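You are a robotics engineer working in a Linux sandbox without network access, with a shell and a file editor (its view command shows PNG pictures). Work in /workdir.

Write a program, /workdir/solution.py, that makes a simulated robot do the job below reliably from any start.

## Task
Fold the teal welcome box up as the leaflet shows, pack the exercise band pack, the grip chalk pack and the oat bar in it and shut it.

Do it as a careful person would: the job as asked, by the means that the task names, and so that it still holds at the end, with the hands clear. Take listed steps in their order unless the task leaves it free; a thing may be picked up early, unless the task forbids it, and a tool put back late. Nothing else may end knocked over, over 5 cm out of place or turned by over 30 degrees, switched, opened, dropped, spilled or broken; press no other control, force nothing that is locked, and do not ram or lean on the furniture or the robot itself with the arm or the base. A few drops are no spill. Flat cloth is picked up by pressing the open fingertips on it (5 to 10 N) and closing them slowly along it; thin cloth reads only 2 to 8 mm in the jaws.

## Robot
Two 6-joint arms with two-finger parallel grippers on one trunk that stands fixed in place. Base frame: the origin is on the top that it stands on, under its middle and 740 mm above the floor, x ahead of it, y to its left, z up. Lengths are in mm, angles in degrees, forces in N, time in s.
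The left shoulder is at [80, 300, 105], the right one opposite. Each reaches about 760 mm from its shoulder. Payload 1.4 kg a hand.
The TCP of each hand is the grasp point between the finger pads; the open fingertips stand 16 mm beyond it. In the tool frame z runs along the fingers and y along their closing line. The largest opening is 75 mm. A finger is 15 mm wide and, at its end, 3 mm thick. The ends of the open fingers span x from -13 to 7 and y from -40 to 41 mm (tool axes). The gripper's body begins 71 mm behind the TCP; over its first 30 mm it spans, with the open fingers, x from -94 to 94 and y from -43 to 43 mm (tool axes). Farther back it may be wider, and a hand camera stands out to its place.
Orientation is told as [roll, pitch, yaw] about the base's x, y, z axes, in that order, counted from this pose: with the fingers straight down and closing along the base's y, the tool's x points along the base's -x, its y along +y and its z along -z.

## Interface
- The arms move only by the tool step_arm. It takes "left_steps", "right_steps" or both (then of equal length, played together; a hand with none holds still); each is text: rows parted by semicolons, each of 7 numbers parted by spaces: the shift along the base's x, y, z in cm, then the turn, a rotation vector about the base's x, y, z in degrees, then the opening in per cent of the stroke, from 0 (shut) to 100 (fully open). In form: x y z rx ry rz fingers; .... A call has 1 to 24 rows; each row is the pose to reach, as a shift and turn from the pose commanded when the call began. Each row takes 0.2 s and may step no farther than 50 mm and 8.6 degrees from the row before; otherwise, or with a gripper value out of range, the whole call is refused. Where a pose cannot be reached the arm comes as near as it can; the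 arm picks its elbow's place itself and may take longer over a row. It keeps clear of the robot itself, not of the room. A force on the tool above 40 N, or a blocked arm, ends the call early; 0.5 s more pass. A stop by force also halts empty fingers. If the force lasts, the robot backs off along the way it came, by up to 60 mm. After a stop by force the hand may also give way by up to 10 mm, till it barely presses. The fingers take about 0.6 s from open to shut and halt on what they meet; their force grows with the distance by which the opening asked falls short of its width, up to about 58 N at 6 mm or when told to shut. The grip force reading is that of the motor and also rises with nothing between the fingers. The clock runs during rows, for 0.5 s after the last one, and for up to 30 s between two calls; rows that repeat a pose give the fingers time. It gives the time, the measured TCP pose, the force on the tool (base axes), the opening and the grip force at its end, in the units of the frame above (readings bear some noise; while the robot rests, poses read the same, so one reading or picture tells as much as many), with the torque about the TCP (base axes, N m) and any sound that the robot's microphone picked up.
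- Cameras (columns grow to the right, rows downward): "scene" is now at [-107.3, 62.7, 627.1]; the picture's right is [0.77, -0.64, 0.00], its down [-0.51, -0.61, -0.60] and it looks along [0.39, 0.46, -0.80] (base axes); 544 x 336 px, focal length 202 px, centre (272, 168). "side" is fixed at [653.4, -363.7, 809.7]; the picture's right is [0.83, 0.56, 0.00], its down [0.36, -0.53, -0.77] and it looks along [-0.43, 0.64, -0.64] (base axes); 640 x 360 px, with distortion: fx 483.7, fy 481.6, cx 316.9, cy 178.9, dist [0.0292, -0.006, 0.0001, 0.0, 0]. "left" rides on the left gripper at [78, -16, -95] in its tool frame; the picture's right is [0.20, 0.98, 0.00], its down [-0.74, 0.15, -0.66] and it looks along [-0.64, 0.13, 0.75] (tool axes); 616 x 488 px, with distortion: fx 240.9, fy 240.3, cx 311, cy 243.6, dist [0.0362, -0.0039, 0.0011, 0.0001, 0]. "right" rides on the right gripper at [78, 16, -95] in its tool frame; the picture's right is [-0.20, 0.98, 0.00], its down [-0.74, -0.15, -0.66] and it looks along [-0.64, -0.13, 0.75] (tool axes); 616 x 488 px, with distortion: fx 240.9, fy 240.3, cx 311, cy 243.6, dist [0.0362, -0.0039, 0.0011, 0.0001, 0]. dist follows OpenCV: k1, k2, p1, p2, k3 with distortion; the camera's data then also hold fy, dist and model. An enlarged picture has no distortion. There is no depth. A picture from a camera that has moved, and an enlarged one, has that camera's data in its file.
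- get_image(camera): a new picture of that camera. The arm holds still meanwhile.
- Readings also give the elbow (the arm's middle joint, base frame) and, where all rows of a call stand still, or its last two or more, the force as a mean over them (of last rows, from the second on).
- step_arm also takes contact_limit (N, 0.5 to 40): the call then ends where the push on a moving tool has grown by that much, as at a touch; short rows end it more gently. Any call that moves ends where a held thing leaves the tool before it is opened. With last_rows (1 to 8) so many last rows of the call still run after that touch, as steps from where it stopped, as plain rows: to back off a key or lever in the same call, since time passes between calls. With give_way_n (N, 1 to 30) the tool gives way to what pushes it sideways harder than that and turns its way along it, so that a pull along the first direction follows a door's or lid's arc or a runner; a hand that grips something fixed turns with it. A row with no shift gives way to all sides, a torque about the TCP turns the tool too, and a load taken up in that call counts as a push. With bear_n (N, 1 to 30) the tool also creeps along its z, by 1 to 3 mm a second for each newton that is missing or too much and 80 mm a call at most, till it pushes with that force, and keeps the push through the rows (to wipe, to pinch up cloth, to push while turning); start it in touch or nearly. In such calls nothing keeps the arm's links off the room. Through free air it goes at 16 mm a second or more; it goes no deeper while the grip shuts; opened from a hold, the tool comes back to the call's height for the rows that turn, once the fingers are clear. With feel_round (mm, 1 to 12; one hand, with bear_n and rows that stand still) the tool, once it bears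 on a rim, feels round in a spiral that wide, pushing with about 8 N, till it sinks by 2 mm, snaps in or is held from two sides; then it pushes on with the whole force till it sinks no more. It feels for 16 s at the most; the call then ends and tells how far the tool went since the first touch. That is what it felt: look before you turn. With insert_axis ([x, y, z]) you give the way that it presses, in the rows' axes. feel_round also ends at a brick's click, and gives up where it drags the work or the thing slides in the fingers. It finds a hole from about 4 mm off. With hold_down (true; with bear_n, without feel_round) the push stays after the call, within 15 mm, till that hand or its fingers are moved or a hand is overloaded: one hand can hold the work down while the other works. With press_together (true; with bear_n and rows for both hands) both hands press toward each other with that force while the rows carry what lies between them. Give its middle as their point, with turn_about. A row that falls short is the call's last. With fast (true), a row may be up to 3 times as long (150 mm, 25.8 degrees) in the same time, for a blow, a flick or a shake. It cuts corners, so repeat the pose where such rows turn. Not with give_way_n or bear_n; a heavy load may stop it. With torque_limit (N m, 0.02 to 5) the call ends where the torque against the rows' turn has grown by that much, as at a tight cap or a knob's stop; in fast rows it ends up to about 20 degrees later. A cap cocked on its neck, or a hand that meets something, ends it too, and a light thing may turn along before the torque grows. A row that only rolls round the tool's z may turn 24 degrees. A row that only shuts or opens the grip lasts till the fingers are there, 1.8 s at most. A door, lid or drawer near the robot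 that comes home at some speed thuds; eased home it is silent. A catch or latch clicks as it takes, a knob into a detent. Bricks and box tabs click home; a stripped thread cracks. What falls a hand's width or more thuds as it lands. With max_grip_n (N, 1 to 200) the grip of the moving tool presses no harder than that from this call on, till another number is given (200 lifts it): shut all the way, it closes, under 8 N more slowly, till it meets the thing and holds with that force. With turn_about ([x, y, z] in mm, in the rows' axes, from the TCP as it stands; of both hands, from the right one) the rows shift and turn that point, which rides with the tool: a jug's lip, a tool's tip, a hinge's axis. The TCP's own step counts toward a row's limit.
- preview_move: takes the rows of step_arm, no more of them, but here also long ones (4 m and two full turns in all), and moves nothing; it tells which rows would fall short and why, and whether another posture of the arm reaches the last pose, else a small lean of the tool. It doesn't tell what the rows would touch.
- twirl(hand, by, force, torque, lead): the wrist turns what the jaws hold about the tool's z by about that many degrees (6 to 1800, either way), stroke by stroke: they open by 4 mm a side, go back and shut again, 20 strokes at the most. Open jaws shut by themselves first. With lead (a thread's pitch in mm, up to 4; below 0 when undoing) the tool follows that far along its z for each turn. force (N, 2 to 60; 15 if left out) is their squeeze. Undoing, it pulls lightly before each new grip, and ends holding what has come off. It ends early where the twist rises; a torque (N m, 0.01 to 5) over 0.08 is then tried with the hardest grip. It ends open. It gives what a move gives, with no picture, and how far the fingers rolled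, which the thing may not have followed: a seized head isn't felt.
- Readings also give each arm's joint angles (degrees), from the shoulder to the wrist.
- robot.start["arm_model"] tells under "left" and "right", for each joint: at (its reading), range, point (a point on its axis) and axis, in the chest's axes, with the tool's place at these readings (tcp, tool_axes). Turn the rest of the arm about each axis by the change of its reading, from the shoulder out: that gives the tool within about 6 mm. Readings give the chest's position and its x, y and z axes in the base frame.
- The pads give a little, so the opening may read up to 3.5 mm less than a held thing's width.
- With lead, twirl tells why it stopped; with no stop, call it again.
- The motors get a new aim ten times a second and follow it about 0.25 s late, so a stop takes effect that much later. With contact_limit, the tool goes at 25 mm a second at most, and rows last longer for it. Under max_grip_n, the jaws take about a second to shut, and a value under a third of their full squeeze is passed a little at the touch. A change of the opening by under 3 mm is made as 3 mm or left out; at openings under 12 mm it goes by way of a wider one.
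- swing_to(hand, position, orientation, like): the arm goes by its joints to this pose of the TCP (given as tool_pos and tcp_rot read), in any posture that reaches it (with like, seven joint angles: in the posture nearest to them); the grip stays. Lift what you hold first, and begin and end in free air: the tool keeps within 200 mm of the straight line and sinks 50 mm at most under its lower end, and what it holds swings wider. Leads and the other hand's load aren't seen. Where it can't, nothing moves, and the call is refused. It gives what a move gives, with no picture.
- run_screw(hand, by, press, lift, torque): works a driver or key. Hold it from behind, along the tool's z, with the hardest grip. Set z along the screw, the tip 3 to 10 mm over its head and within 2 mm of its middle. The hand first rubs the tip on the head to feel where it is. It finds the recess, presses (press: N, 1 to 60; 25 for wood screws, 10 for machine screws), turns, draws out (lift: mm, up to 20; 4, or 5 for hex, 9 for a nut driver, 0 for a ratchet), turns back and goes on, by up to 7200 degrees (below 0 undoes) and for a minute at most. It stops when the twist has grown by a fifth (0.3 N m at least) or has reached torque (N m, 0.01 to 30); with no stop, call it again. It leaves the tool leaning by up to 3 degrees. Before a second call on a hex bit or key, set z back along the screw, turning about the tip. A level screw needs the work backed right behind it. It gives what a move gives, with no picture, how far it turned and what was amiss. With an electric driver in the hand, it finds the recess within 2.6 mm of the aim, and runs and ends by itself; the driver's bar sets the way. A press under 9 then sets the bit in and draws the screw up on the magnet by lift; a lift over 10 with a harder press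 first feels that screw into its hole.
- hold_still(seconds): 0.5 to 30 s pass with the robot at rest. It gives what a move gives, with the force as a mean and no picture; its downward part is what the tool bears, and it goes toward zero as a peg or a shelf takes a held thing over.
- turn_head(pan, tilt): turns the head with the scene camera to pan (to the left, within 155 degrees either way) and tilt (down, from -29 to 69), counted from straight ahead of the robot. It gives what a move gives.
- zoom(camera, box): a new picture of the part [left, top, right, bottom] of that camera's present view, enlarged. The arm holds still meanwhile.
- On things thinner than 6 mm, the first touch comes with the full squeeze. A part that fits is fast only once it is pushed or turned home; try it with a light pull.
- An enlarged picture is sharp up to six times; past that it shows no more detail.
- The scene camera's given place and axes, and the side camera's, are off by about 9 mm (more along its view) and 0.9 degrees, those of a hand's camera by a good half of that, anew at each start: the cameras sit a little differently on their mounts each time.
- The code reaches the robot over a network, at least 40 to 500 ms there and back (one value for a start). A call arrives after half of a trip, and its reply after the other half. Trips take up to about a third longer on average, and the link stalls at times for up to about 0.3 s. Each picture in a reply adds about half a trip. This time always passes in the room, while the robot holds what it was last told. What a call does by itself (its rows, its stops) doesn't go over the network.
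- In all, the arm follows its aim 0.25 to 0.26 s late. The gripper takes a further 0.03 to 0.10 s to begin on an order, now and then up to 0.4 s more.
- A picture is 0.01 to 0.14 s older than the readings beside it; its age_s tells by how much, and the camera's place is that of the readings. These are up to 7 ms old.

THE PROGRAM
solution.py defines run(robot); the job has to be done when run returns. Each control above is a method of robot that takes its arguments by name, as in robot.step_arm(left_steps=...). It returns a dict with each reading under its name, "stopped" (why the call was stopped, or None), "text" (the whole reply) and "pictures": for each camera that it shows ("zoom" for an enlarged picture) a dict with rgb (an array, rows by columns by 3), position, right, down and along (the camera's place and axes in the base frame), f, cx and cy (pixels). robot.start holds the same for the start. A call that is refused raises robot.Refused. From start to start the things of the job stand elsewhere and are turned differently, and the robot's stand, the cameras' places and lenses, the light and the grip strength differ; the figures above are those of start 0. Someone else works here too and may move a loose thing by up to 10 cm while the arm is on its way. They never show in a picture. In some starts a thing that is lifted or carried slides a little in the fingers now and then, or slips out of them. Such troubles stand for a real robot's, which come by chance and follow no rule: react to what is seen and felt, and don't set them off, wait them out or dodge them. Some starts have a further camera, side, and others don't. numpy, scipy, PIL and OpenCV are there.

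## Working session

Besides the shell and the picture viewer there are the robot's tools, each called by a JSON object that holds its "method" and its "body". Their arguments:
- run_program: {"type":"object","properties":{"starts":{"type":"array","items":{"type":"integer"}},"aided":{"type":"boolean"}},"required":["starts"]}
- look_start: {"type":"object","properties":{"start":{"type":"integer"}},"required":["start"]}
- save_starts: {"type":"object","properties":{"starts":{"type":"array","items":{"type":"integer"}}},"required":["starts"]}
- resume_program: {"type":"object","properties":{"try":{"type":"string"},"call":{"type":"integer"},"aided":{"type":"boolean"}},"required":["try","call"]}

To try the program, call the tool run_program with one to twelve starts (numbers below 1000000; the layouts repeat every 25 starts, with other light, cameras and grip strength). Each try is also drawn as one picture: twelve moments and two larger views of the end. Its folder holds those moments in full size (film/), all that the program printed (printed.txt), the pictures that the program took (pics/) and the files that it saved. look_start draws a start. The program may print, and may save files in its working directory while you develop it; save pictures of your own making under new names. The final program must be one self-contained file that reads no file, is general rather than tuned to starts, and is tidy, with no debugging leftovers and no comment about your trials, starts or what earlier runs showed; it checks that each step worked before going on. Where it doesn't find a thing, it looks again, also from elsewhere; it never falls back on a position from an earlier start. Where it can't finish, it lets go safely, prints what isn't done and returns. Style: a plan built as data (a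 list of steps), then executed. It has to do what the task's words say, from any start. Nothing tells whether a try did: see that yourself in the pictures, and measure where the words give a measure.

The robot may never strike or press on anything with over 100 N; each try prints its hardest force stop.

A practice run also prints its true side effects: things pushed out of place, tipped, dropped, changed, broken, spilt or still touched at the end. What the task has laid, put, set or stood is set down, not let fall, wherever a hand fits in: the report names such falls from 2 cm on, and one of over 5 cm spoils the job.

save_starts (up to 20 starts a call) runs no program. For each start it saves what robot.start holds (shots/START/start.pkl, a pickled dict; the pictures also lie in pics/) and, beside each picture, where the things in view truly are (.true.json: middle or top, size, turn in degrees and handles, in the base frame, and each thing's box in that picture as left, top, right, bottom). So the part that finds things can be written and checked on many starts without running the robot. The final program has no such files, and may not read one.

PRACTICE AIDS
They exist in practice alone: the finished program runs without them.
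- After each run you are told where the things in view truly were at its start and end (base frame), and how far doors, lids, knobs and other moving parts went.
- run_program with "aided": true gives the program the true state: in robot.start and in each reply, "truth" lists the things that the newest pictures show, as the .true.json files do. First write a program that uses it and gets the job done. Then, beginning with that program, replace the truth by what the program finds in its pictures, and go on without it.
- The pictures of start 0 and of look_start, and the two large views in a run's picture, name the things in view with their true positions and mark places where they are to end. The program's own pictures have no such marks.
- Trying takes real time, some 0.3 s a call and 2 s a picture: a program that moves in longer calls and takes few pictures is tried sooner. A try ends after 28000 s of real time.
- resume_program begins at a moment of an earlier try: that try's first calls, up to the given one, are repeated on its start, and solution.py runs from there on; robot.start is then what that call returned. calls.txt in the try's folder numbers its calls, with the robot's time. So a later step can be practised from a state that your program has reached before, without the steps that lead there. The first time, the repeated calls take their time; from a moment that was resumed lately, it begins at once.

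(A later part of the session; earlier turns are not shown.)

```bash
cd /workdir && cat src/d_cal.py src/e_act.py
```

```text
# --------------------------------------------------------------- calibration

EDGE = 335
APEX = vec(4.5, 39, 16.8)
HEAD_SPREAD = vec(7, 7, 11, 0.6, 0.6, 0.6)
SPANS = (45, 35, 25, 16, 10, 6, 4, 3, 3)


class Eyes(Body):
    """The cameras, and the errors of cameras and arms as measured on the flat blank."""

    def __init__(self, robot):
        super().__init__(robot)
        self.head_err = np.zeros(6)
        self.head = {k: v for k, v in robot.start["pictures"]["scene"].items() if k != "rgb"}
        self.head_size = vec(*robot.start["pictures"]["scene"]["rgb"].shape[1::-1])
        self.places = []      # (x, y, yaw) of the blank, each time it lay somewhere new
        self.views = []
        self.tips = []
        self.box = None
        self.folds = {}       # the angle of each crease
        self.shown = {}       # for each panel, the rim points that agreed in the newest picture and that should have

    def head_camera(self, given, err=None):
        e, A = self.head_err if err is None else err, cam_axes(given)
        return given["position"] + A @ e[:3], A @ rot(e[3:])

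    def face(self, point):
        """Turn the head toward a point and return its whole picture."""
        d = point - vec(-120, 0, 620)
        self.note(self.robot.turn_head(pan=float(heading(d)), tilt=float(min(68, heading([np.hypot(*d[:2]), -d[2]])))))
        given = self.robot.get_image(camera="scene")["pictures"]["scene"]
        self.head = {k: v for k, v in given.items() if k != "rgb"}
        return placed(given, *self.head_camera(given))

    def close_up(self, point, half):
        """An enlarged head picture that reaches about half to each side of a point."""
        cam = placed(self.head, *self.head_camera(self.head))
        size = self.head_size * min(0.5, half * cam["f"] / ((point - cam["position"]) @ cam["along"]) / self.head_size[0])
        middle = np.clip(project(cam, point), size, self.head_size - size)
        given = self.robot.zoom(camera="scene", box=[int(v) for v in (*(middle - size), *(middle + size))])["pictures"]["zoom"]
        return dict(placed(given, *self.head_camera(given)), given={k: v for k, v in given.items() if k != "rgb"})

    def hand_view(self, hand, box=None):
        arm = self.arms[hand]
        if box is None:
            given = self.robot.get_image(camera=hand)["pictures"][hand]
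        else:
            given = self.robot.zoom(camera=hand, box=box)["pictures"]["zoom"]
        return placed(given, *arm.camera(way=arm.way))

    def see_tips(self, hand):
        """Measure where the open fingertips stand in the hand's own camera."""
        arm, lens = self.arms[hand], self.arms[hand].lens
        cam = placed(self.hand_view(hand, [int(lens["cx"] + d) if i % 2 == 0 else int(lens["cy"] + d)
                                           for i, d in enumerate((-125, -110, 125, 88))]), *arm.mount)
        found = [find_tip(cam, np.zeros(3), np.eye(3), side) for side in (1, -1)]
        if found[0] is None or found[1] is None or abs(np.linalg.norm(found[0] - found[1]) / cam["f"] - 0.575) > 0.08:
            return False
        del cam["rgb"]
        self.tips.append((hand, cam, np.array(found)))
        return True

    def add_view(self, source, cam, spread=(10, 10, 10, 3, 3, 3)):
        """Measure a camera's place against the flat blank and keep it for adjust."""
        start = in_box(cam, self.box)
        x, info, agree = fit_outline(cam, lambda x: shifted(start, x), spread, SPANS)
        if agree < 70:
            return False
        found = shifted(start, x)
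        floor = np.diag(vec(0.5, 0.5, 0.5, 0.12, 0.12, 0.12) ** 2) * (0.05 if source == "scene" else 1)
        weight = np.linalg.cholesky(np.linalg.inv(np.linalg.inv(info + 1e-3 * np.eye(6)) + floor)).T
        state = cam["given"] if source == "scene" else (self.arms[source].q, self.arms[source].way)
        self.views.append((source, state, len(self.places) - 1, found["position"], cam_axes(found), weight))
        return True

    def adjust(self):
        """Find the errors of head and arms, and the blank's places, that best explain all views."""
        n = len(ARM_SPREAD)
        spread = np.r_[HEAD_SPREAD, ARM_SPREAD, ARM_SPREAD]
        known = {}

        def split(x):
            e = x[:len(spread)] * spread
            return {"scene": e[:6], "left": e[6:6 + n], "right": e[6 + n:]}, x[len(spread):].reshape(-1, 3)

        def miss(x):
            errs, places = split(x)
            out = [x[:len(spread)]]
            for i, (source, state, k, p, A, weight) in enumerate(self.views):
                key = (i, errs[source].tobytes(), places[k].tobytes())
                if key not in known:
                    at, axes = (self.head_camera(state, errs[source]) if source == "scene"
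                                else self.arms[source].camera(state[0], errs[source], state[1]))
                    R = rot_z(-places[k][2])
                    turn = np.degrees(cv2.Rodrigues(R @ axes @ A.T)[0].ravel())
                    known[key] = weight @ np.r_[R @ (at - [*places[k][:2], 0]) - p, turn]
                out.append(known[key])
            for hand, cam, found in self.tips:
                e, (p, A) = errs[hand], self.arms[hand].mount
                seen = project(placed(cam, p + e[:3], rot(e[3:6]) @ A), [APEX, APEX * [1, -1, 1]])
                out.append(((seen - found) * 135 / cam["f"] / 0.3).ravel())
            return np.concatenate(out)

        x = np.r_[np.r_[self.head_err, self.arms["left"].err, self.arms["right"].err] / spread, np.ravel(self.places)]
        x = least_squares(miss, x, max_nfev=4).x
        fit = least_squares(miss, x, loss="soft_l1", f_scale=3, max_nfev=8)
        errs, places = split(fit.x)
        self.head_err, self.places, self.box = errs["scene"], list(places), places[-1].copy()
        for h in HANDS:
            self.arms[h].err = errs[h]
        return fit

    def to_base(self, *P):
        """A point given in box axes."""
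        return rot_z(self.box[2]) @ vec(*P).ravel() + [self.box[0], self.box[1], 0]

    def find_blank(self, near):
        """Find the flat blank with the head camera and take it as lying in a new place."""
        for point in (near, vec(200, 150, 0), vec(200, -50, 0), vec(150, 350, 0)):
            box = search_blank(self.face(point))
            if box is None:
                continue
            self.box = box
            self.places.append(box)
            if self.add_view("scene", self.close_up(self.to_base(50, 0, 0), 330)):
                self.adjust()
                return
            self.places.pop()
        raise Trouble("the flat box is not to be seen")

    def observe(self, spread=None, place=(8, 8, 3), at=(30, 0, 25), half=270):
        """Measure the box's place, and the creases named in spread, with the head camera."""
        balls = np.vstack([part for arm in self.arms.values() for part in arm.spheres(arm.q)])
        cam = self.close_up(self.to_base(*at), half)
        self.box, self.folds, errors, self.shown = fit_box(cam, self.box, self.folds, {"box": place, **(spread or {})}, balls, SPANS[2:])
        print('  seen #%d' % self.robot.n, self.box, ' '.join('%s=%.0f(%.1f,%d/%d)' % (''.join(w[0] for w in n.split()), self.folds[n], errors[n], *self.shown[n]) for n in spread or {}), '|', self.robot.angles())
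        return errors

    def survey(self, hand, count):
        """Look at the flat blank from a number of well spread postures of one arm."""
        arm, rng = self.arms[hand], np.random.default_rng(SIGN[hand] + 2)
        outline = FLAT_POINTS @ rot_z(self.box[2]).T + [*self.box[:2], 0]
        good = []
        for _ in range(400):
            p = self.to_base(*rng.uniform([-90, -110, 55], [90, 110, 150]))
            lean = [rng.uniform(-35, 35), rng.uniform(-55, 20), 0]
            R = rot_z(heading(p - arm.points[0])) @ rot(lean) @ rot_z(rng.uniform(-95, 95)) @ DOWN
            cam = placed(arm.lens, p + R @ arm.mount[0], R @ arm.mount[1])
            u, v = project(cam, outline).T
            if ((u > 0) & (u < 2 * cam["cx"]) & (v > 0) & (v < cam["cy"] + 15)).sum() < 110 or cam["position"][2] < 110:
                continue
            q, miss = arm.reach(p + R[:, 2] * TIP, R)
            if miss < 0.5 and np.minimum(q - arm.lo, arm.hi - q).min() > 3 and self.clearance(hand, q) > 45:
                good.append(q)
            if len(good) >= 60:
                break
        chosen = [good[0]]
        while len(chosen) < count:
            chosen.append(max(good, key=lambda q: min(np.linalg.norm((q - c) * [1.5, 1.5, 1, 1.5, 1.5, 0.7]) for c in chosen)))
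        while chosen:
            q = chosen.pop(int(np.argmin([np.abs(c - arm.aim).max() for c in chosen])))
            self.swing(hand, q)
            self.add_view(hand, self.hand_view(hand))
            if len(chosen) == count - 2:
                self.adjust()
        self.adjust()

    def box_room(self, hand, q, grip):
        """Room between a hand at joints q and the box or the table."""
        p, R = self.arms[hand].tip(q)
        points = hand_points(0.75 * grip) @ R.T + p
        least = np.where(points[:, 0] < EDGE + 5, points[:, 2], 99).min()
        if self.box is None:
            return least
        return min(least, card_room((points - [*self.box[:2], 0]) @ rot_z(self.box[2]), self.folds))

    def swing(self, hand, q, grip=None):
        """Go to joints q by the joints, arching the way as far as it takes to stay clear of the box and the robot."""
        arm, ways = self.arms[hand], []
        wide = max(arm.grip, arm.grip if grip is None else grip)
        wanted = min(30, *(self.box_room(hand, joints, wide) - 2 for joints in (q, arm.aim)))
        tight = min(15, *(self.clearance(hand, joints) - 1 for joints in (q, arm.aim)))
        tucked = (q + arm.aim) / 2
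        tucked[1:5] = 25, 72, 80, 90
        for up, out, via in [(up, out, via) for via in ([], [tucked]) for up, out in (
                (0, 0), (30, 0), (60, 0), (0, 60), (100, 0), (60, 60), (100, 100), (150, 0), (150, 100))]:
            lift = vec(0, out * SIGN[hand], up)
            ends = [arm.solve(p + lift, R, joints, 40.0)[0] for joints in (arm.aim, q) for p, R in [arm.tip(joints)]]
            stations = [arm.aim, ends[0], *via, ends[1], q] if up or out else [arm.aim, *via, q]
            rows = [row for a, b in zip(stations, stations[1:]) for row in arm.arc(b, grip, a)]
            checked = [joints for (a, *_), (b, *_) in zip([(arm.aim,)] + rows, rows) for joints in ((a + b) / 2, b)]
            spare = min(min(self.box_room(hand, joints, wide) - wanted, self.clearance(hand, joints) - tight) for joints in checked)
            ways.append((spare, rows))
            if spare >= 0:
                break
        spare, rows = max(ways, key=lambda way: way[0])
        if spare < 0: print('  tight swing', hand, spare, wanted, tight)
        return self.play(free=True, **{hand: rows})


# ------------------------------------------------------------------- motions

BRINK = vec(262, 10, 180)
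PLACE = vec(268, 0, 0)
PRESS_SPOTS = [vec(-x, y * s) for s in (1, -1) for x, y in (
    (0, 180), (0, 120), (30, 120), (-30, 120), (80, 105), (82, 55), (80, 0), (-82, 55), (-80, 105), (-140, 50), (-190, 50), (-190, 0), (-240, 30))]


def hand_axes(hand, azimuth, tilt, roll=0):
    """Tool axes as given for the left hand; the right hand's are their mirror image."""
    s = SIGN[hand]
    return pointing(s * azimuth, tilt, roll if s > 0 else 180 - roll)


class Hands(Eyes):
    """The basic motions."""

    def go(self, hand, p, R, grip=None):
        q, miss = self.arms[hand].reach(p, R)
        if miss > 8:
            raise Trouble(f"the {hand} arm does not reach {np.round(p)}")
        self.swing(hand, q, grip)

    def work_axes(self):
        """The box's axes, turned half round if need be so that x points away from the robot."""
        return rot_z((self.box[2] + 90) % 180 - 90)

    def keyed(self, hand, P, azimuth, tilt, roll=0, grip=None, push=(0, 0, 0)):
        """A pose for line, from a key given in work axes for the left hand and mirrored for the right."""
        mirror, B = vec(1, SIGN[hand], 1), self.work_axes()
        return B @ (P * mirror) + [*self.box[:2], 0], B @ hand_axes(hand, azimuth, tilt, roll), grip, B @ (push * mirror)

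    def felt(self, hand):
        """Where the fingertips are, in the axes of keyed."""
        return self.work_axes().T @ (self.arms[hand].tip()[0] - [*self.box[:2], 0]) * [1, SIGN[hand], 1]

    def move(self, hand, *keys, step=20, **options):
        return self.play(**{hand: self.arms[hand].line([self.keyed(hand, *key) for key in keys], step)}, **options)

    def go_to(self, hand, *key):
        self.go(hand, *self.keyed(hand, *key)[:3])

    def park(self, *hands):
        for h in hands:
            self.go(h, vec(230, 335 * SIGN[h], 70), hand_axes(h, -90, 0, 0))

    def shove(self, goal):
        """Press the flat blank with both hands and slide it to goal (x, y, yaw), if two good spots to press are found."""
        def spot(point, t, z=0):
            x, y, yaw = self.box + (goal - self.box) * t
            return rot_z(yaw) @ vec(*point, 0) + [x, y, z]

        def fits(hand, point):
            ways = [spot(point, t) for t in np.linspace(0, 1, 5)]
            return all(125 < x < 312 and np.hypot(x - 60, y - 300 * SIGN[hand]) > 185 and -170 < y * SIGN[hand] < 330 for x, y, _ in ways)

        pairs = [(a, b) for a in PRESS_SPOTS if fits("left", a) for b in PRESS_SPOTS if fits("right", b)
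                 if min((spot(a, t) - spot(b, t))[1] for t in (0, 1)) > 130 and np.linalg.norm(a - b) > 200]
        if not pairs:
            return False
        points = dict(zip(HANDS, max(pairs, key=lambda pair: np.linalg.norm(pair[0] - pair[1]))))
        n = int(max(np.linalg.norm(spot(p, 1) - spot(p, 0)) for p in points.values()) / 14) + 1
        axes = {h: hand_axes(h, -90, 14) for h in HANDS}
        for h in HANDS:
            self.go(h, spot(points[h], 0, 35), axes[h], 0)
        self.play(**{h: self.arms[h].line([(spot(p, 0, 10), axes[h]), (spot(p, 0, 1), axes[h], 0, -6 * EZ)], 8) for h, p in points.items()})
        for k in range(0, n, 4):
            rows = {}
            for h, p in points.items():
                z, ts = self.arms[h].tip()[0][2], np.arange(k + 1, min(k + 4, n) + 1) / n
                rows[h] = self.arms[h].line([(spot(p, t, z), axes[h], 0, 4 * unit(spot(p, t) - spot(p, t - 0.01)) - 7 * EZ) for t in ts])
            if self.play(**rows):
                break
        self.play(**{h: self.arms[h].line([(p, axes[h]), (p + EZ * 50, axes[h])]) for h in HANDS for p in [self.arms[h].tip()[0]]})
        return True

    def lay_out(self):
        """Bring the flat blank between the arms, with its front wall over the table's edge."""
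        near = vec(170, 200, 0)
        for _ in range(10):
            self.find_blank(near)
            way = BRINK - self.box
            way[2] = wrap(way[2])
            print(self.box, self.robot.angles()[:40])
            if (np.abs(way) < [7, 25, 5]).all():
                return
            if not any(self.shove(self.box + way * part) for part in (1.15, 1, 0.8, 0.6, 0.4, 0.2)):
                break
            self.park(*HANDS)
            near = vec(200, self.box[1] / 2, 0)
        raise Trouble("the flat box does not slide into place")
```

```bash
cd /workdir && cat src/f_fold.py src/dev.py mk.sh exp/e10.py exp/e12.py tools/off.py tools/mont.py
```

```text
# ------------------------------------------------------------------- folding

def other(hand):
    return "right" if hand == "left" else "left"


def ramp(a, start, end):
    return float(np.clip((a - start) / (end - start), 0, 1))


def between(table, a):
    """The row of a table, less its first column, where that column is a."""
    table = np.array(table, float)
    return [np.interp(a, table[:, 0], column) for column in table.T[1:]]


def touching(name, folds, point, lean):
    """The key that sets the shut fingertips on the outer face of a panel, and that face's inward normal."""
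    R, t = panel_pose(name, folds)
    n, A = R @ EZ, pointing(*lean)
    return (R @ vec(*point, 0) + t - n * (6.5 * abs(n @ A[:, 0]) + 3 * abs(n @ A[:, 1])), *lean, 0, np.zeros(3)), n


class Folder(Hands):
    def mine(self, hand):
        """The creases' angles, with the hand's own side called left."""
        swap = {hand: "left", other(hand): "right"}
        return {" ".join(swap.get(word, word) for word in name.split()): a for name, a in self.folds.items()}

    def pin(self, hand, x, y, azimuth=-90, tilt=30, force=16, height=45, roll=0):
        """Hold the card down with the shut fingers."""
        lean, arm = (azimuth, tilt, roll, 0), self.arms[hand]
        self.go_to(hand, vec(x, y, height), *lean)
        self.move(hand, (vec(x, y, 13), *lean))
        self.trim(hand, within=2)
        self.move(hand, (vec(x, y, 4), *lean), (vec(x, y, 3), *lean, -6 * EZ), step=5)
        for _ in range(5):
            lack = force - self.reply[hand + "_ft_force"][2]
            if lack < 2:
                break
            self.play(**{hand: [(arm.aim, arm.grip, arm.push - min(lack, 6) * EZ)]})

    def unpin(self, hand, height=60):
        arm = self.arms[hand]
        p, R = arm.tip()
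        self.play(**{hand: arm.line([(p, R), (p + EZ * 12, R), (p + EZ * height - R[:, 2] * [20, 20, 0], R)])})

    def sweep(self, hand, way, angles, force, most=12, chunk=3, tag=None):
        """Lead the fingertips along way(angle), which gives a key and the direction in which the card resists.

        The push in that direction grows with the fingertips' lag. Returns the lag at the end."""
        parts = [angles[k:k + chunk] for k in range(0, len(angles), chunk)]
        for k, part in enumerate(parts + [angles[-1:]] * 3):
            keys = [way(a) for a in part]
            stopped = self.move(hand, *[(*key[:5], key[5] + force * along) for key, along in keys])
            key, along = keys[-1]
            lag = (key[0] - self.felt(hand)) @ along
            if tag: look(self,'%s %d f%.1f lag%.1f'%(tag,part[-1],force,lag),[hand])
            if stopped or (k >= len(parts) - 1 and (lag < 2 or force >= most)):
                break
            give = self.arms[hand].give(self.keyed(hand, key[0], 0, 0, 0, None, along)[3])
            force = float(np.clip(force + 0.8 * lag / give, 0, most))
        return lag

    def carry(self, goal):
        """Take the box by its front wall and bring it toward goal (x, y, yaw), as far as a wrist can turn."""
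        start, turn, options = self.box.copy(), wrap(goal[2] - self.box[2]), []

        def held(box, y, roll, z=37):
            return rot_z(box[2]) @ vec(-54, y, z) + [*box[:2], 0], pointing(box[2], 0, roll)

        for hand, y, roll, by in [(h, y, r, t) for h in HANDS for y in (-32, 32) for r in (0, 180) for t in (turn, turn - 360 * np.sign(turn))]:
            arm, way = self.arms[hand], []
            q = arm.reach(*held(start, y, roll))[0]
            for t in np.linspace(0, 1, 19):
                box = start + vec(*(goal[:2] - start[:2]), by) * t
                q, miss = arm.solve(*held(box, y, roll), q)
                if miss > 1 or abs(q[5]) > 110 or self.clearance(hand, q) < 15:
                    break
                way.append(box)
            if way:
                options.append((abs(wrap(goal[2] - way[-1][2])) + np.linalg.norm(goal[:2] - way[-1][:2]) + abs(by) / 100, hand, y, roll, way))
        _, hand, y, roll, way = min(options, key=lambda option: option[0])
        arm, (p, R) = self.arms[hand], held(start, y, roll, 22)
        aside = rot_z(start[2]) @ EX * min(0, 22 - 57.5 * cosd(self.folds["front"]))
        self.go(hand, p + aside + 55 * EZ, R, 100)
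        self.play(**{hand: arm.line([(p + aside, R), (p, R, 45), (p + 5 * EZ, R, 25), (p + 11 * EZ, R, 0), (p + 12 * EZ, R, 0)])})
        self.play(**{hand: arm.line([held(box, y, roll, 34) for box in way], 14, 5)})
        self.box = way[-1].copy()
        p, R = held(self.box, y, roll, 34)
        self.play(**{hand: arm.line([(p, R, 20), (p, R, 60), (p, R, 100), (p, R, 100), (p - rot_z(self.box[2]) @ EX * 10 + 50 * EZ, R)])})
        self.park(hand)

    def raise_wall(self, wall, end, hand="left"):
        """Lift the wall that overhangs the table's far edge, reaching under it beside its ear, and bend it over to end."""
        table = [(0, 85, 8, -110, 63, 30), (20, 82, 7, -110, 66, 30), (40, 80, 6, -110, 68, 30), (90, 75, 6, -110, 68, 30),
                 (105, 70, 5, -110, 60, 25), (120, 65, 5, -108, 50, 15), (140, 60, 4, -100, 38, 10), (160, 60, 2, -90, 25, 0), (180, 60, 2, -90, 20, 0)]

        def way(a):
            y, below, *lean = between(table, a)
            R, t = panel_pose("back", {"back": a})
            return (R @ vec(103, y, -below) + t, *lean, 0, R @ vec(-2.5 * ramp(a, 95, 110) * ramp(a, 150, 130), 0, 4 * ramp(a, -5, 25))), R @ EZ

        self.pin(other(hand), -3, -35, -25, 25, 17, roll=200)
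        self.go_to(hand, vec(125, 140, 30), -102, 60, 30, 0)
        self.move(hand, (vec(122, 128, -8), -108, 62, 30), (vec(114, 110, -22), -110, 62, 30), (vec(103, 86, -22), -110, 62, 30), step=12)
        self.sweep(hand, way, np.arange(0, min(end, 116), 6), 0, 3, tag=wall)
        self.folds[wall] = min(end, 114)
        self.unpin(other(hand))
        self.park(other(hand))
        if end > 116:
            self.sweep(hand, way, np.arange(120, end + 1, 5), 1, 6, tag=wall)
            self.robot.hold_still(seconds=20); look(self,'dwell',[hand])
        rest = 0.6 * (end - 15)
        self.move(hand, *[way(a)[0][:4] for a in np.arange(end, rest - 20, -12)])
        self.move(hand, (self.felt(hand) + [15, 70, 10], -105, 64, 30))
        self.folds[wall] = rest

    def fold_ear(self, wall, hand, end=130):
        """Fold in the far wall's ear on a hand's own side."""
        table = [(0, -113, 63, 20), (45, -108, 62, 20), (90, -100, 60, 20), (130, -90, 58, 20)]

        def way(a):
            return touching("left back ear", {"back": self.folds[wall] + 4, "left back ear": a}, (86, 124), between(table, a))

        self.go_to(hand, vec(105, 160, 35), -102, 60, 20, 0)
        self.move(hand, (vec(103, 132, 14), -110, 63, 20), (vec(92, 124, 12), -113, 63, 20))
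        self.sweep(hand, way, np.linspace(0, end, 15), 2, 5, tag=wall + ' ear')
        self.move(hand, *[way(a)[0] for a in (100, 80, 60, 40)], (vec(70, 160, 55), -100, 60, 20))
        self.folds[f"{hand if wall == 'back' else other(hand)} {wall} ear"] = 60

import pickle, os
np.set_printoptions(suppress=True, precision=1, linewidth=200)
class Spy:
    def __init__(s,robot): s._r=robot; s.start=robot.start; s.Refused=robot.Refused; s.n=0; s.T={}; s.fresh=set(); s._up(robot.start)
    def _up(s,r):
        if r.get('truth'): s.fresh=set()
        for t in r.get('truth',[]):
            k=t['name'].replace('teal welcome box','').strip() or 'box'; s.T[k]=t; s.fresh.add(k)
        if r.get('stopped'): print('STOP call',s.n,r['stopped'][:90])
        for l in r.get('text','').split('\n'):
            if ':' not in l or not any(l.startswith(x) for x in ('clock','left_','right_','chest','head','left joints','right joints')):
                if l and l!='taken' and 'stops so far' not in l and 'stopped in row' not in l and 'times;' not in l and 'enlarged' not in l: print('  TEXT',s.n,l[:200])
        return r
    def __getattr__(s,name):
        def f(**kw):
            s.n+=1; return s._up(getattr(s._r,name)(**kw))
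        return f
    def angles(s):
        b=s.T.get('box')
        if not b: return ''
        return 'box %d,%d,%d y%d t%s '%(*b['centre'],wrap(b['yaw']+90),b.get('tilt'))+' '.join('%s=%.0f'%(''.join(w[0] for w in n.split())+('' if n in s.fresh else '?'),t['now']) for n,t in sorted(s.T.items()) if 'now' in t and abs(t['now'])>1.5)
def show(b,tag,hands=HANDS):
    for h in hands:
        a=b.arms[h]; p,R=a.pose(); p1,R1=a.pose(a.aim); t=p+R[:,2]*TIP
        print(tag,h[0],'#%d'%b.robot.n,'tip',t,'off',t-p1-R1[:,2]*TIP,'dq',a.q-a.aim,'F',np.array(b.reply[h+'_ft_force']),'gap',b.gap(h))
def save(b,name):
    r=b.robot; b.robot=None; rep=b.reply; b.reply={k:v for k,v in rep.items() if k!='pictures'}
    pickle.dump((b.__dict__|{'arms':{h:a.__dict__ for h,a in b.arms.items()}},r.n,r.T),open(name+'.pkl','wb')); b.robot=r; print('CHECKPOINT',name,'call',r.n)
def restore(cls,robot,path):
    d,n,T=pickle.load(open(path,'rb')); b=cls.__new__(cls); b.folds={}; b.__dict__.update(d); arms={}
    for h,x in d['arms'].items(): arms[h]=Arm.__new__(Arm); arms[h].push=np.zeros(3); arms[h].__dict__.update(x)
    b.arms=arms; b.robot=Spy(robot); b.robot.n=n; b.robot.T=T|b.robot.T; return b


def preview(b,h,poses):
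    a=b.arms[h]; p0,R0=a.chain(a.told)[:2]
    t='; '.join(' '.join('%.3f'%v for v in (*(p-p0)/10,*rotvec(R@R0.T),a.grip)) for p,R in poses)
    b.robot.n+=1; return b.robot._r.preview_move(**{h+'_steps':t})['text']

def tipbox(b,h):
    p,R=b.arms[h].pose(); return rot_z(-b.box[2])@(p+R[:,2]*TIP-[*b.box[:2],0])
def look(b,tag,hands=(),at=(0,0,20),half=260):
    b.close_up(b.to_base(*at),half)
    print(tag,'#%d'%b.robot.n,*['%s%s F%s g%.1f'%(h[0],b.felt(h),b.work_axes().T@np.array(b.reply[h+'_ft_force'])*[1,SIGN[h],1],b.gap(h)) for h in hands],b.robot.angles())
#!/bin/bash
cd /workdir; cat src/[a-z]_*.py src/dev.py "$@" > solution.py && python3 -m py_compile solution.py
def run(robot):
    b=Folder(Spy(robot)); L=b.arms['left']; A=b.arms['right']
    b.play(free=True,left=L.line([(vec(240,420,110),rot_z(30)@DOWN)]),right=A.line([(vec(250,-330,85),rot_z(60)@DOWN)]))
    b.lay_out()
    for h in HANDS:
        b.play(**{h:b.arms[h].line([(*b.arms[h].tip(),100)]*3)}); print(b.see_tips(h))
    for h in HANDS:
        b.survey(h,7); b.park(h)
    print(b.box,b.head_err,L.err,A.err,len(b.views),sep='\n'); f=b.adjust(); print(f.cost,len(f.fun))
    save(b,'cal')
    b.pin('right',30,-55,90,35,12); look(b,'pin',['right'])
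    b.raise_front('left'); save(b,'front140')
    for k in b.keys[28:33]:
        s=b.move('left',k); look(b,'more',['left'])
        if s or np.linalg.norm(b.reply['left_ft_force'])>14: break
    b.move('left',*b.keys[26:17:-2],(vec(-90,-45,75),45,42,0,0)); look(b,'rest',['left'])
def run(robot):
    b=restore(Folder,robot,'/workdir/runs/026_start0/cal.pkl'); L=b.arms['left']; A=b.arms['right']
    b.raise_wall('front',175); b.observe({'front':10}); save(b,'front')
    b.robot.hold_still(seconds=30); look(b,'later')
import pickle,sys,glob
src=''.join(open(f).read() for f in sorted(glob.glob('/workdir/src/[a-z]_*.py'))+['/workdir/src/dev.py'])
exec(src)
class Fake: pass
def fake(n=0):
    r=Fake(); r.start=pickle.load(open(f'/workdir/shots/{n}/start.pkl','rb')); b=Hands(r); b.box=vec(236,0,0); return b
def cloud(gap,bar=94):
    parts={}
    F=[]
    for z in np.arange(12,87,5):
        w=6+22*z/87; t=3+19*z/87
        for s in (1,-1):
            for x in np.linspace(-w,w,int(w/2.5)+2): F+= [(x,s*gap/2,-z),(x,s*(gap/2+t*(1-0.0*abs(x)/w)),-z)]
            for y in np.linspace(0,t,4): F+=[(w,s*(gap/2+y),-z),(-w,s*(gap/2+y),-z)]
    parts['finger']=np.array(F)
    def boxs(x0,x1,y,z0,z1): 
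        g=np.stack(np.meshgrid(np.linspace(x0,x1,int((x1-x0)/6)+1),np.linspace(-y,y,15),np.linspace(z0,z1,6)),-1).reshape(-1,3); return g
    parts['body']=np.vstack([boxs(-45,45,43,-117,-87)]+[[(33*cosd(a),33*sind(a),-z) for a in range(0,360,12) for z in range(117,215,6)]])
    parts['cam']=boxs(45,96,30,-125,-90)
    parts['bar']=boxs(-94,-45,43,-117,-87)
    return parts
DM={}
for n,(_,_,_,o) in PANELS.items():
    m=np.ones((800,800),np.uint8); cv2.fillPoly(m,[np.round(np.array(o)+400).astype(np.int32)],0); DM[n]=cv2.distanceTransform(m,cv2.DIST_L2,5)
def pdist(P,folds):
    best=(1e9,'')
    for n in PANELS:
        R,t=panel_pose(n,folds); Q=(P-t)@R; i=np.clip(np.round(Q[:,:2]+400).astype(int),0,799)
        d=np.hypot(DM[n][i[:,1],i[:,0]],Q[:,2]-1.5).min()-1.5
        if d<best[0]: best=(d,n)
    return best
def check(b,hand,key,folds,other=None,cont=False,quiet=False):
    p,R,g,_=b.keyed(hand,*key); a=b.arms[hand]
    q,m=a.solve(p,R,a.aim) if cont else a.reach(p,R); a.aim=q
    B=b.work_axes().T; out=[]
    for n,P in cloud((g or 0)*0.75).items():
        W=P@R.T+p; d,pn=pdist((W-[*b.box[:2],0])@B.T,folds); on=W[W[:,0]<340]
        out.append('%s %.0f%s'%(n,d,'('+pn.replace('left ','l.').replace('right ','r.')+')' if d<12 else '')+(' T%.0f'%on[:,2].min() if len(on) and on[:,2].min()<10 and n!='finger' else ''))
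    print(hand[0],np.round(key[0]),key[1:4],'q',np.round(q).astype(int),'MISS%.0f'%m if m>1 else '','clr%.0f'%b.clearance(hand,q),'|',', '.join(out))
def F(**k):
    d={}
    for n,v in k.items():
        n=n.replace('_',' ')
        if n in PANELS: d[n]=v
        else: d['left '+n]=d['right '+n]=v
    return d
def saved(path,cls=None):
    r=Fake(); r.start={}; r.Refused=Exception; return restore(cls or Hands,r,'/workdir/runs/'+path)
import json
from PIL import Image
def loadpic(b,png):
    c=json.load(open(png[:-4]+'.json')); c={k:(np.array(v) if isinstance(v,list) else v) for k,v in c.items()}; c['rgb']=np.array(Image.open(png).convert('RGB'))
    return placed(c,*b.head_camera(c))
def overlay(cam,box,folds,balls=np.zeros((0,4)),s=2):
    im=cv2.resize(cam['rgb'],None,fx=s,fy=s,interpolation=cv2.INTER_CUBIC); v=in_box(cam,box)
    for u in project(v,rim_points(folds,seen_rims(v,folds,balls))[0]): cv2.circle(im,tuple(np.round(u*s-.5).astype(int)),1,(255,0,0),-1)
    return im
def tipfor(name,folds,point,lean):
    R,t=panel_pose(name,folds); n=R@EZ; A=hand_axes('left',*lean)
    return R@vec(*point,0)+t-n*(6.5*abs(n@A[:,0])+3*abs(n@A[:,1]))
def span(b,hand,key,foldlist):
    p,R,g,_=b.keyed(hand,*key); a=b.arms[hand]; q,m=a.reach(p,R); a.aim=q
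    W=hand_points((g or 0)*.75); W=W[W[:,2]<-20]@R.T+p; W=(W-[*b.box[:2],0])@b.work_axes()
    print(hand[0],key,'q',np.round(q).astype(int),'MISS%.0f'%m if m>1 else '','clr%.0f'%b.clearance(hand,q),[round(card_room(W,f)) for f in foldlist])
import sys,glob
from PIL import Image, ImageDraw
# mont.py run pattern cols width [first last]
run=sys.argv[1]; pat=sys.argv[2] if len(sys.argv)>2 else '*'; cols=int(sys.argv[3]) if len(sys.argv)>3 else 3; W=int(sys.argv[4]) if len(sys.argv)>4 else 544
if run=='last': run=sorted(glob.glob('runs/*'))[-1]
elif not run.startswith('runs'): run=sorted(glob.glob('runs/'+run+'*'))[-1]
fs=[]
for p in pat.split(','): fs+=glob.glob(f'{run}/{p}') if '.' in p else glob.glob(f'{run}/pics/*{p}*.png')
fs=sorted(f for f in set(fs) if '/000_' not in f)
if len(sys.argv)>5: fs=eval('fs['+sys.argv[5]+']')
ims=[Image.open(f).convert('RGB') for f in fs]; ims=[i.resize((W,int(i.height*W/i.width)),Image.LANCZOS) for i in ims]
rows=[ims[i:i+cols] for i in range(0,len(ims),cols)]
im=Image.new('RGB',(W*min(cols,len(ims)),sum(max(i.height for i in r) for r in rows))); y=0;k=0
for r in rows:
    for j,i in enumerate(r):
        ImageDraw.Draw(i).text((3,3),fs[k].split('/')[-1][:-4],fill=(255,255,0)); k+=1
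        im.paste(i,(j*W,y))
    y+=max(i.height for i in r)
im.save('tmp/m.png'); print(run,len(fs),im.size)
```

```bash
cd /workdir && ls start0/pics runs/034_start0 runs/034_start0/pics | head -80 && cat runs/034_start0/printed.txt | cut -c1-250 | head -60; ls tmp | head -100
```

```text
runs/034_start0:
calls.txt
film
film.png
front.pkl
pics
printed.txt
solution.py

runs/034_start0/pics:
110_zoom.json
110_zoom.png
112_zoom.json
112_zoom.png
114_zoom.json
114_zoom.png
116_zoom.json
116_zoom.png
118_zoom.json
118_zoom.png
121_zoom.json
121_zoom.png
123_zoom.json
123_zoom.png
125_zoom.json
125_zoom.png
130_zoom.json
130_zoom.png
132_zoom.json
132_zoom.png
134_zoom.json
134_zoom.png
136_zoom.json
136_zoom.png
139_zoom.json
139_zoom.png
142_zoom.json
142_zoom.png
145_zoom.json
145_zoom.png

start0/pics:
000_left.json
000_left.png
000_right.json
000_right.png
000_scene.json
000_scene.png
000_side.json
000_side.png
front 12 f0.0 lag6.7 #88 l[104.5  83.2  -3.7] F[ 1.9  1.7 -3.9] g0.0 box 261,13,2 y179 t0 fw=7 rfe=12
front 30 f1.2 lag1.6 #90 l[99.4 82.  16.6] F[ 7.6  1.5 -5.5] g0.0 box 261,13,2 y179 t0 fw=21 rfe=26
front 48 f1.5 lag3.6 #92 l[92.5 81.8 27.7] F[ 7.8  3.5 -5.1] g0.0 box 261,13,2 y179 t0 fw=39 rfe=14
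front 66 f2.3 lag2.0 #94 l[80.2 79.9 36.9] F[ 8.7  3.3 -2.9] g0.0 box 261,13,2 y-180 t0 fw=62 rfe=12
front 84 f2.9 lag-7.5 #96 l[58.9 76.6 48.3] F[ 7.2  1.3 -1.7] g0.0 box 261,13,2 y-180 t0 fw=96 rfe=12
front 102 f0.8 lag2.2 #98 l[53.4 74.3 47.3] F[8.2 1.4 2.1] g0.0 box 261,13,2 y-180 t0 fw=102 rfe=12
front 114 f1.4 lag8.0 #100 l[53.5 70.1 38.4] F[9.9 0.5 0.8] g0.0 box 261,13,2 y-180 t0 fw=102 rfe=11
front 114 f3.0 lag6.6 #102 l[55.4 72.8 30.6] F[10.6 -0.1  0.3] g0.0 box 261,13,2 y-180 t0 fw=102 rfe=11
front 130 f1.0 lag-18.2 #106 l[17.8 72.7 25.7] F[ 3.6  0.4 -0.1] g0.0 box 211,8,2 y-166 t0 fw=56 rfe=11
front 145 f0.0 lag-14.9 #108 l[ 7.7 68.3 21.9] F[ 2.9 -1.5  0.6] g0.0 box 199,2,2 y-164 t0 fw=56 rfe=11
front 160 f0.0 lag-13.0 #110 l[-0.7 69.2 11.3] F[ 2.6 -0.8  0.3] g0.0 box 190,-1,2 y-162 t0 fw=56 rfe=11
front 175 f0.0 lag-7.3 #112 l[-1.2 69.9  2.5] F[-2.6  4.8  8.7] g0.0 box 190,-1,2 y-162 t0 fw=56 rfe=11
dwell #114 l[-1.2 69.9  2.5] F[-2.6  4.8  8.7] g0.0 box 190,-1,2 y-162 t0 fw=56 rfe=11
  seen #117 [ 252.3   11.4 -182.8] f=99(1.3,2/36) | box 190,-1,2 y-162 t0 fw=56 rfe=11
CHECKPOINT front call 117
later #119 box 190,-1,2 y-162 t0 fw=56 rfe=11
008_start17.pkl
008_start7.pkl
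a.py
all_scene0.png
all_scene1.png
all_side0.png
all_side1.png
b.py
c.py
d.py
leaf.png
m.png
m1.png
r.png
t1.py
t2.py
```

View /workdir/start0/pics/000_scene.png

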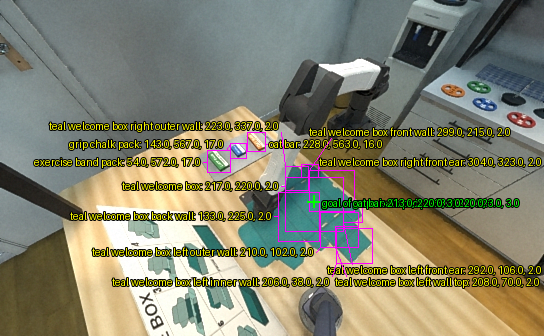

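View /workdir/tmp/leaf.png

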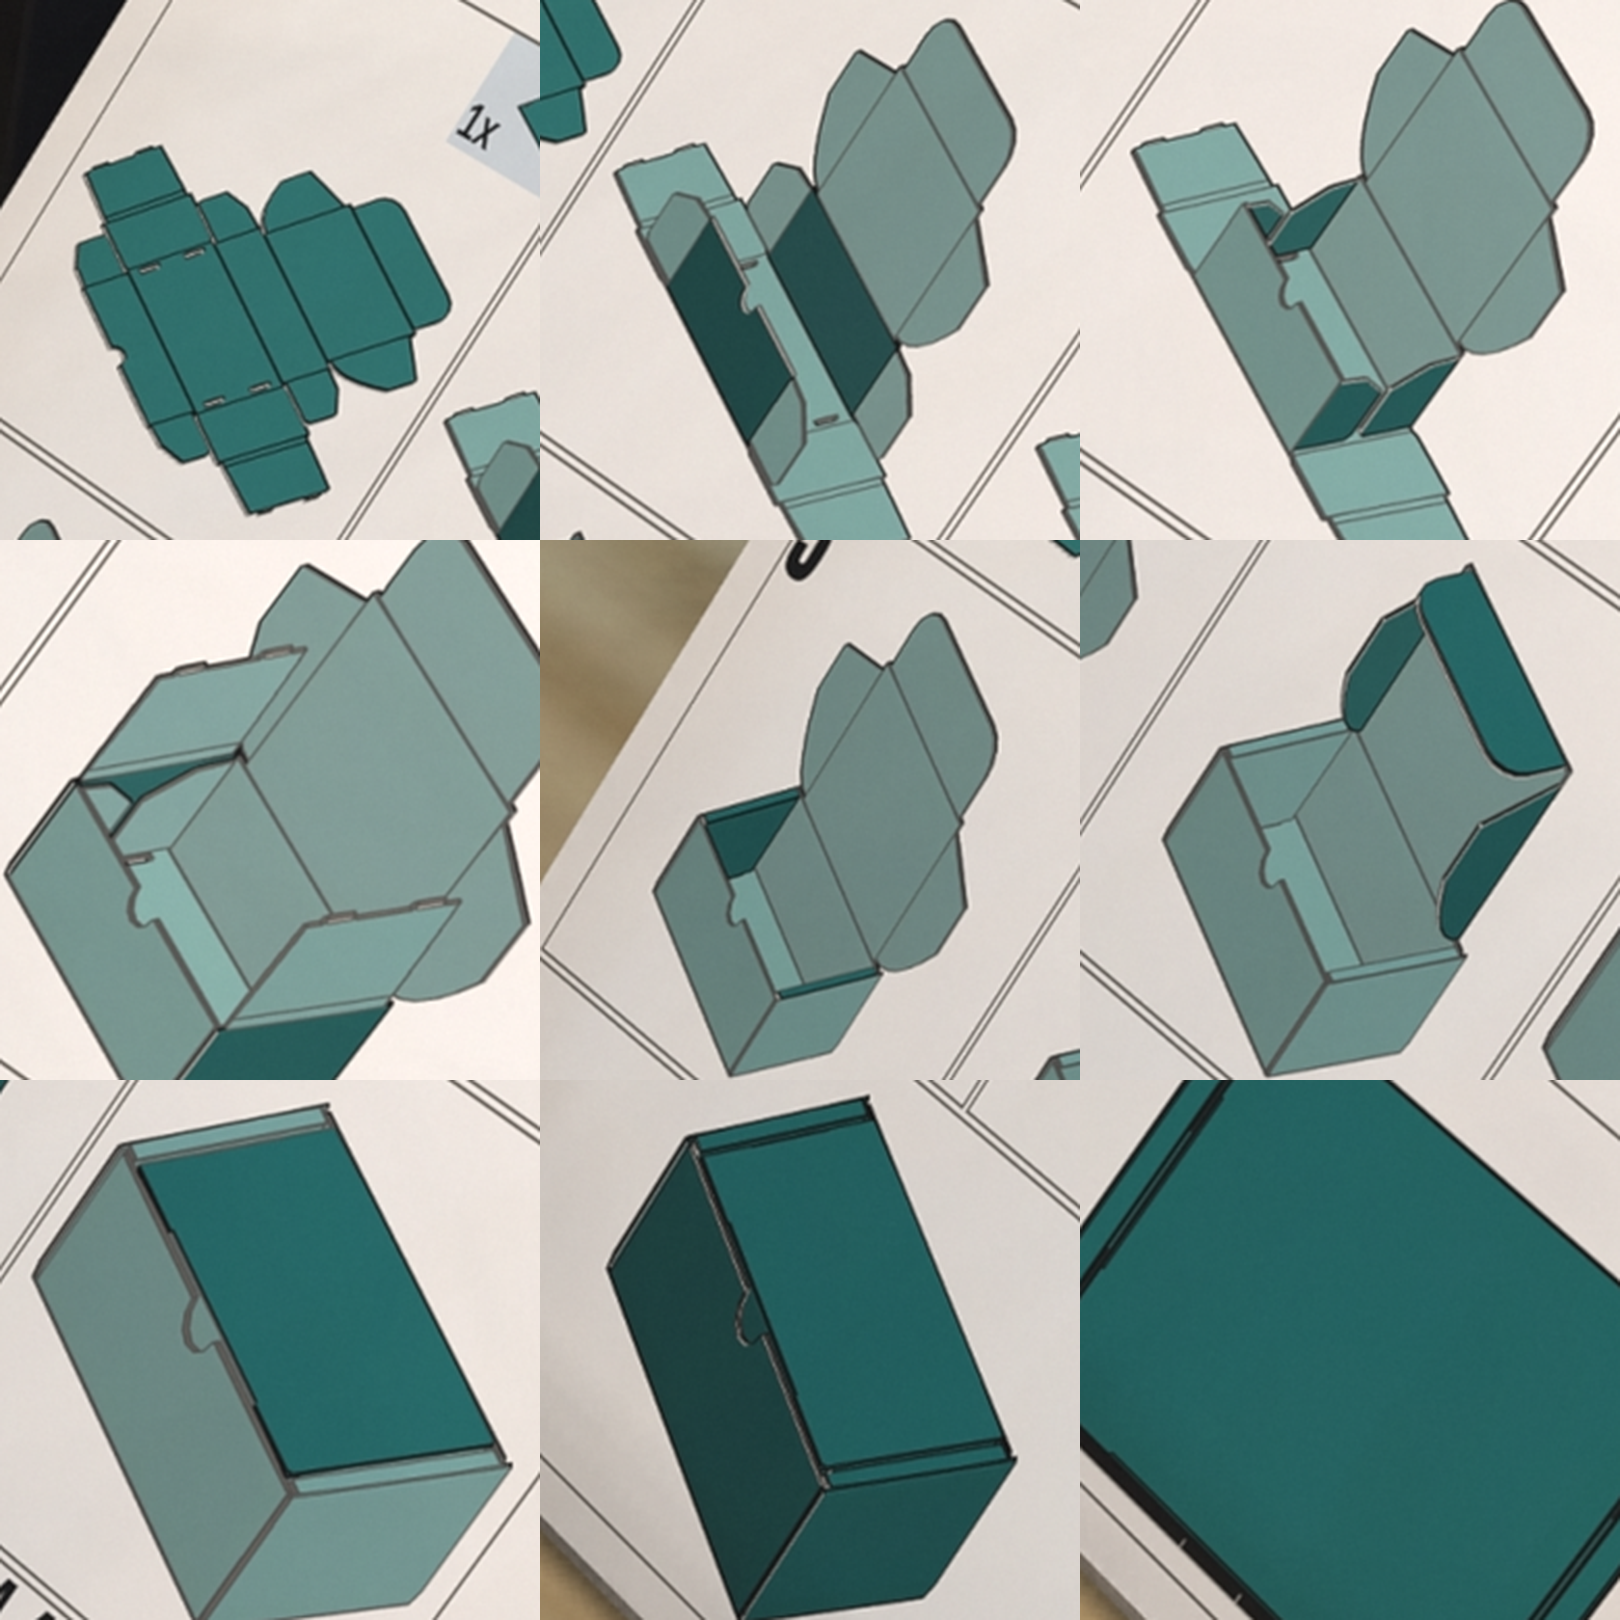

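```bash
cd /workdir && python3 tools/mont.py 034 zoom 3 600 2:8
```

```text
runs/034_start0 6 (1800, 740)
```

View /workdir/tmp/m.png

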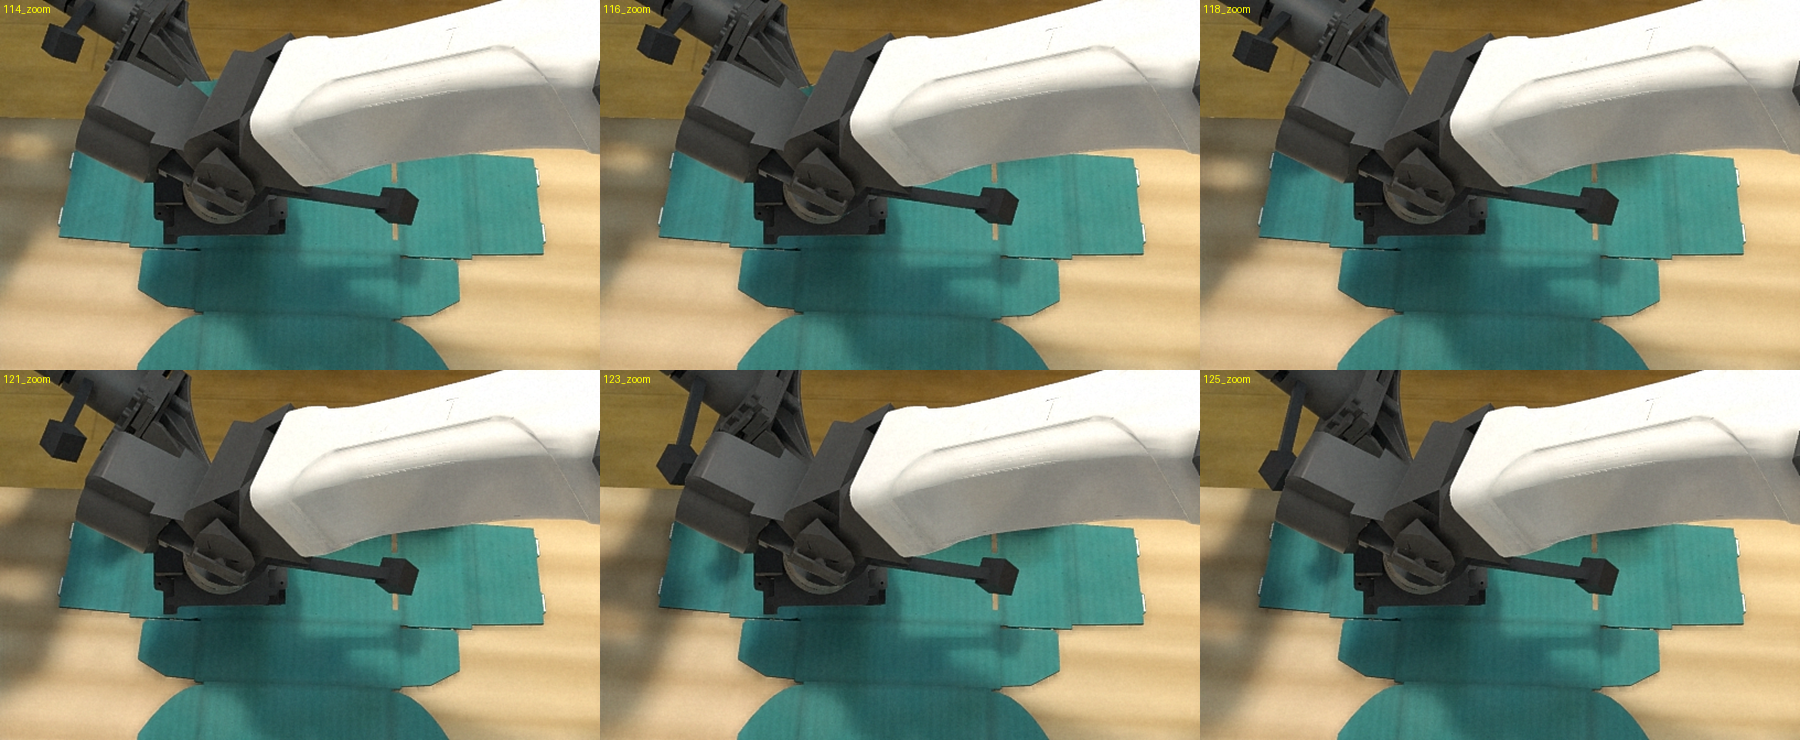

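```bash
cd /workdir && ls runs/034_start0/film; cat runs/034_start0/calls.txt | cut -c1-120 | sed -n 78,125p
```

```text
00_113s.png
01_120s.png
02_120s.png
03_127s.png
04_135s.png
05_144s.png
06_144s.png
07_152s.png
08_178s.png
09_214s.png
10_214s.png
11_215s.png
78 123.9 s step_arm
79 124.9 s step_arm
80 125.7 s step_arm
81 126.6 s step_arm
82 127.8 s step_arm
83 128.6 s step_arm
84 129.4 s step_arm
85 132.6 s step_arm
86 135.2 s step_arm
87 136.5 s step_arm
88 136.6 s zoom
89 138.0 s step_arm
90 138.1 s zoom
91 139.4 s step_arm
92 139.5 s zoom
93 140.8 s step_arm
94 140.9 s zoom
95 142.2 s step_arm
96 142.3 s zoom
97 143.5 s step_arm
98 143.6 s zoom
99 144.7 s step_arm
100 144.8 s zoom
101 145.7 s step_arm
102 145.8 s zoom
103 147.4 s step_arm
104 151.8 s step_arm
105 153.0 s step_arm
106 153.1 s zoom
107 154.4 s step_arm
108 154.5 s zoom
109 155.8 s step_arm
110 155.9 s zoom
111 157.3 s step_arm
112 157.4 s zoom
113 178.1 s hold_still
114 178.2 s zoom
115 181.9 s step_arm
116 183.4 s step_arm
117 183.5 s zoom
118 214.5 s hold_still
119 214.6 s zoom
```

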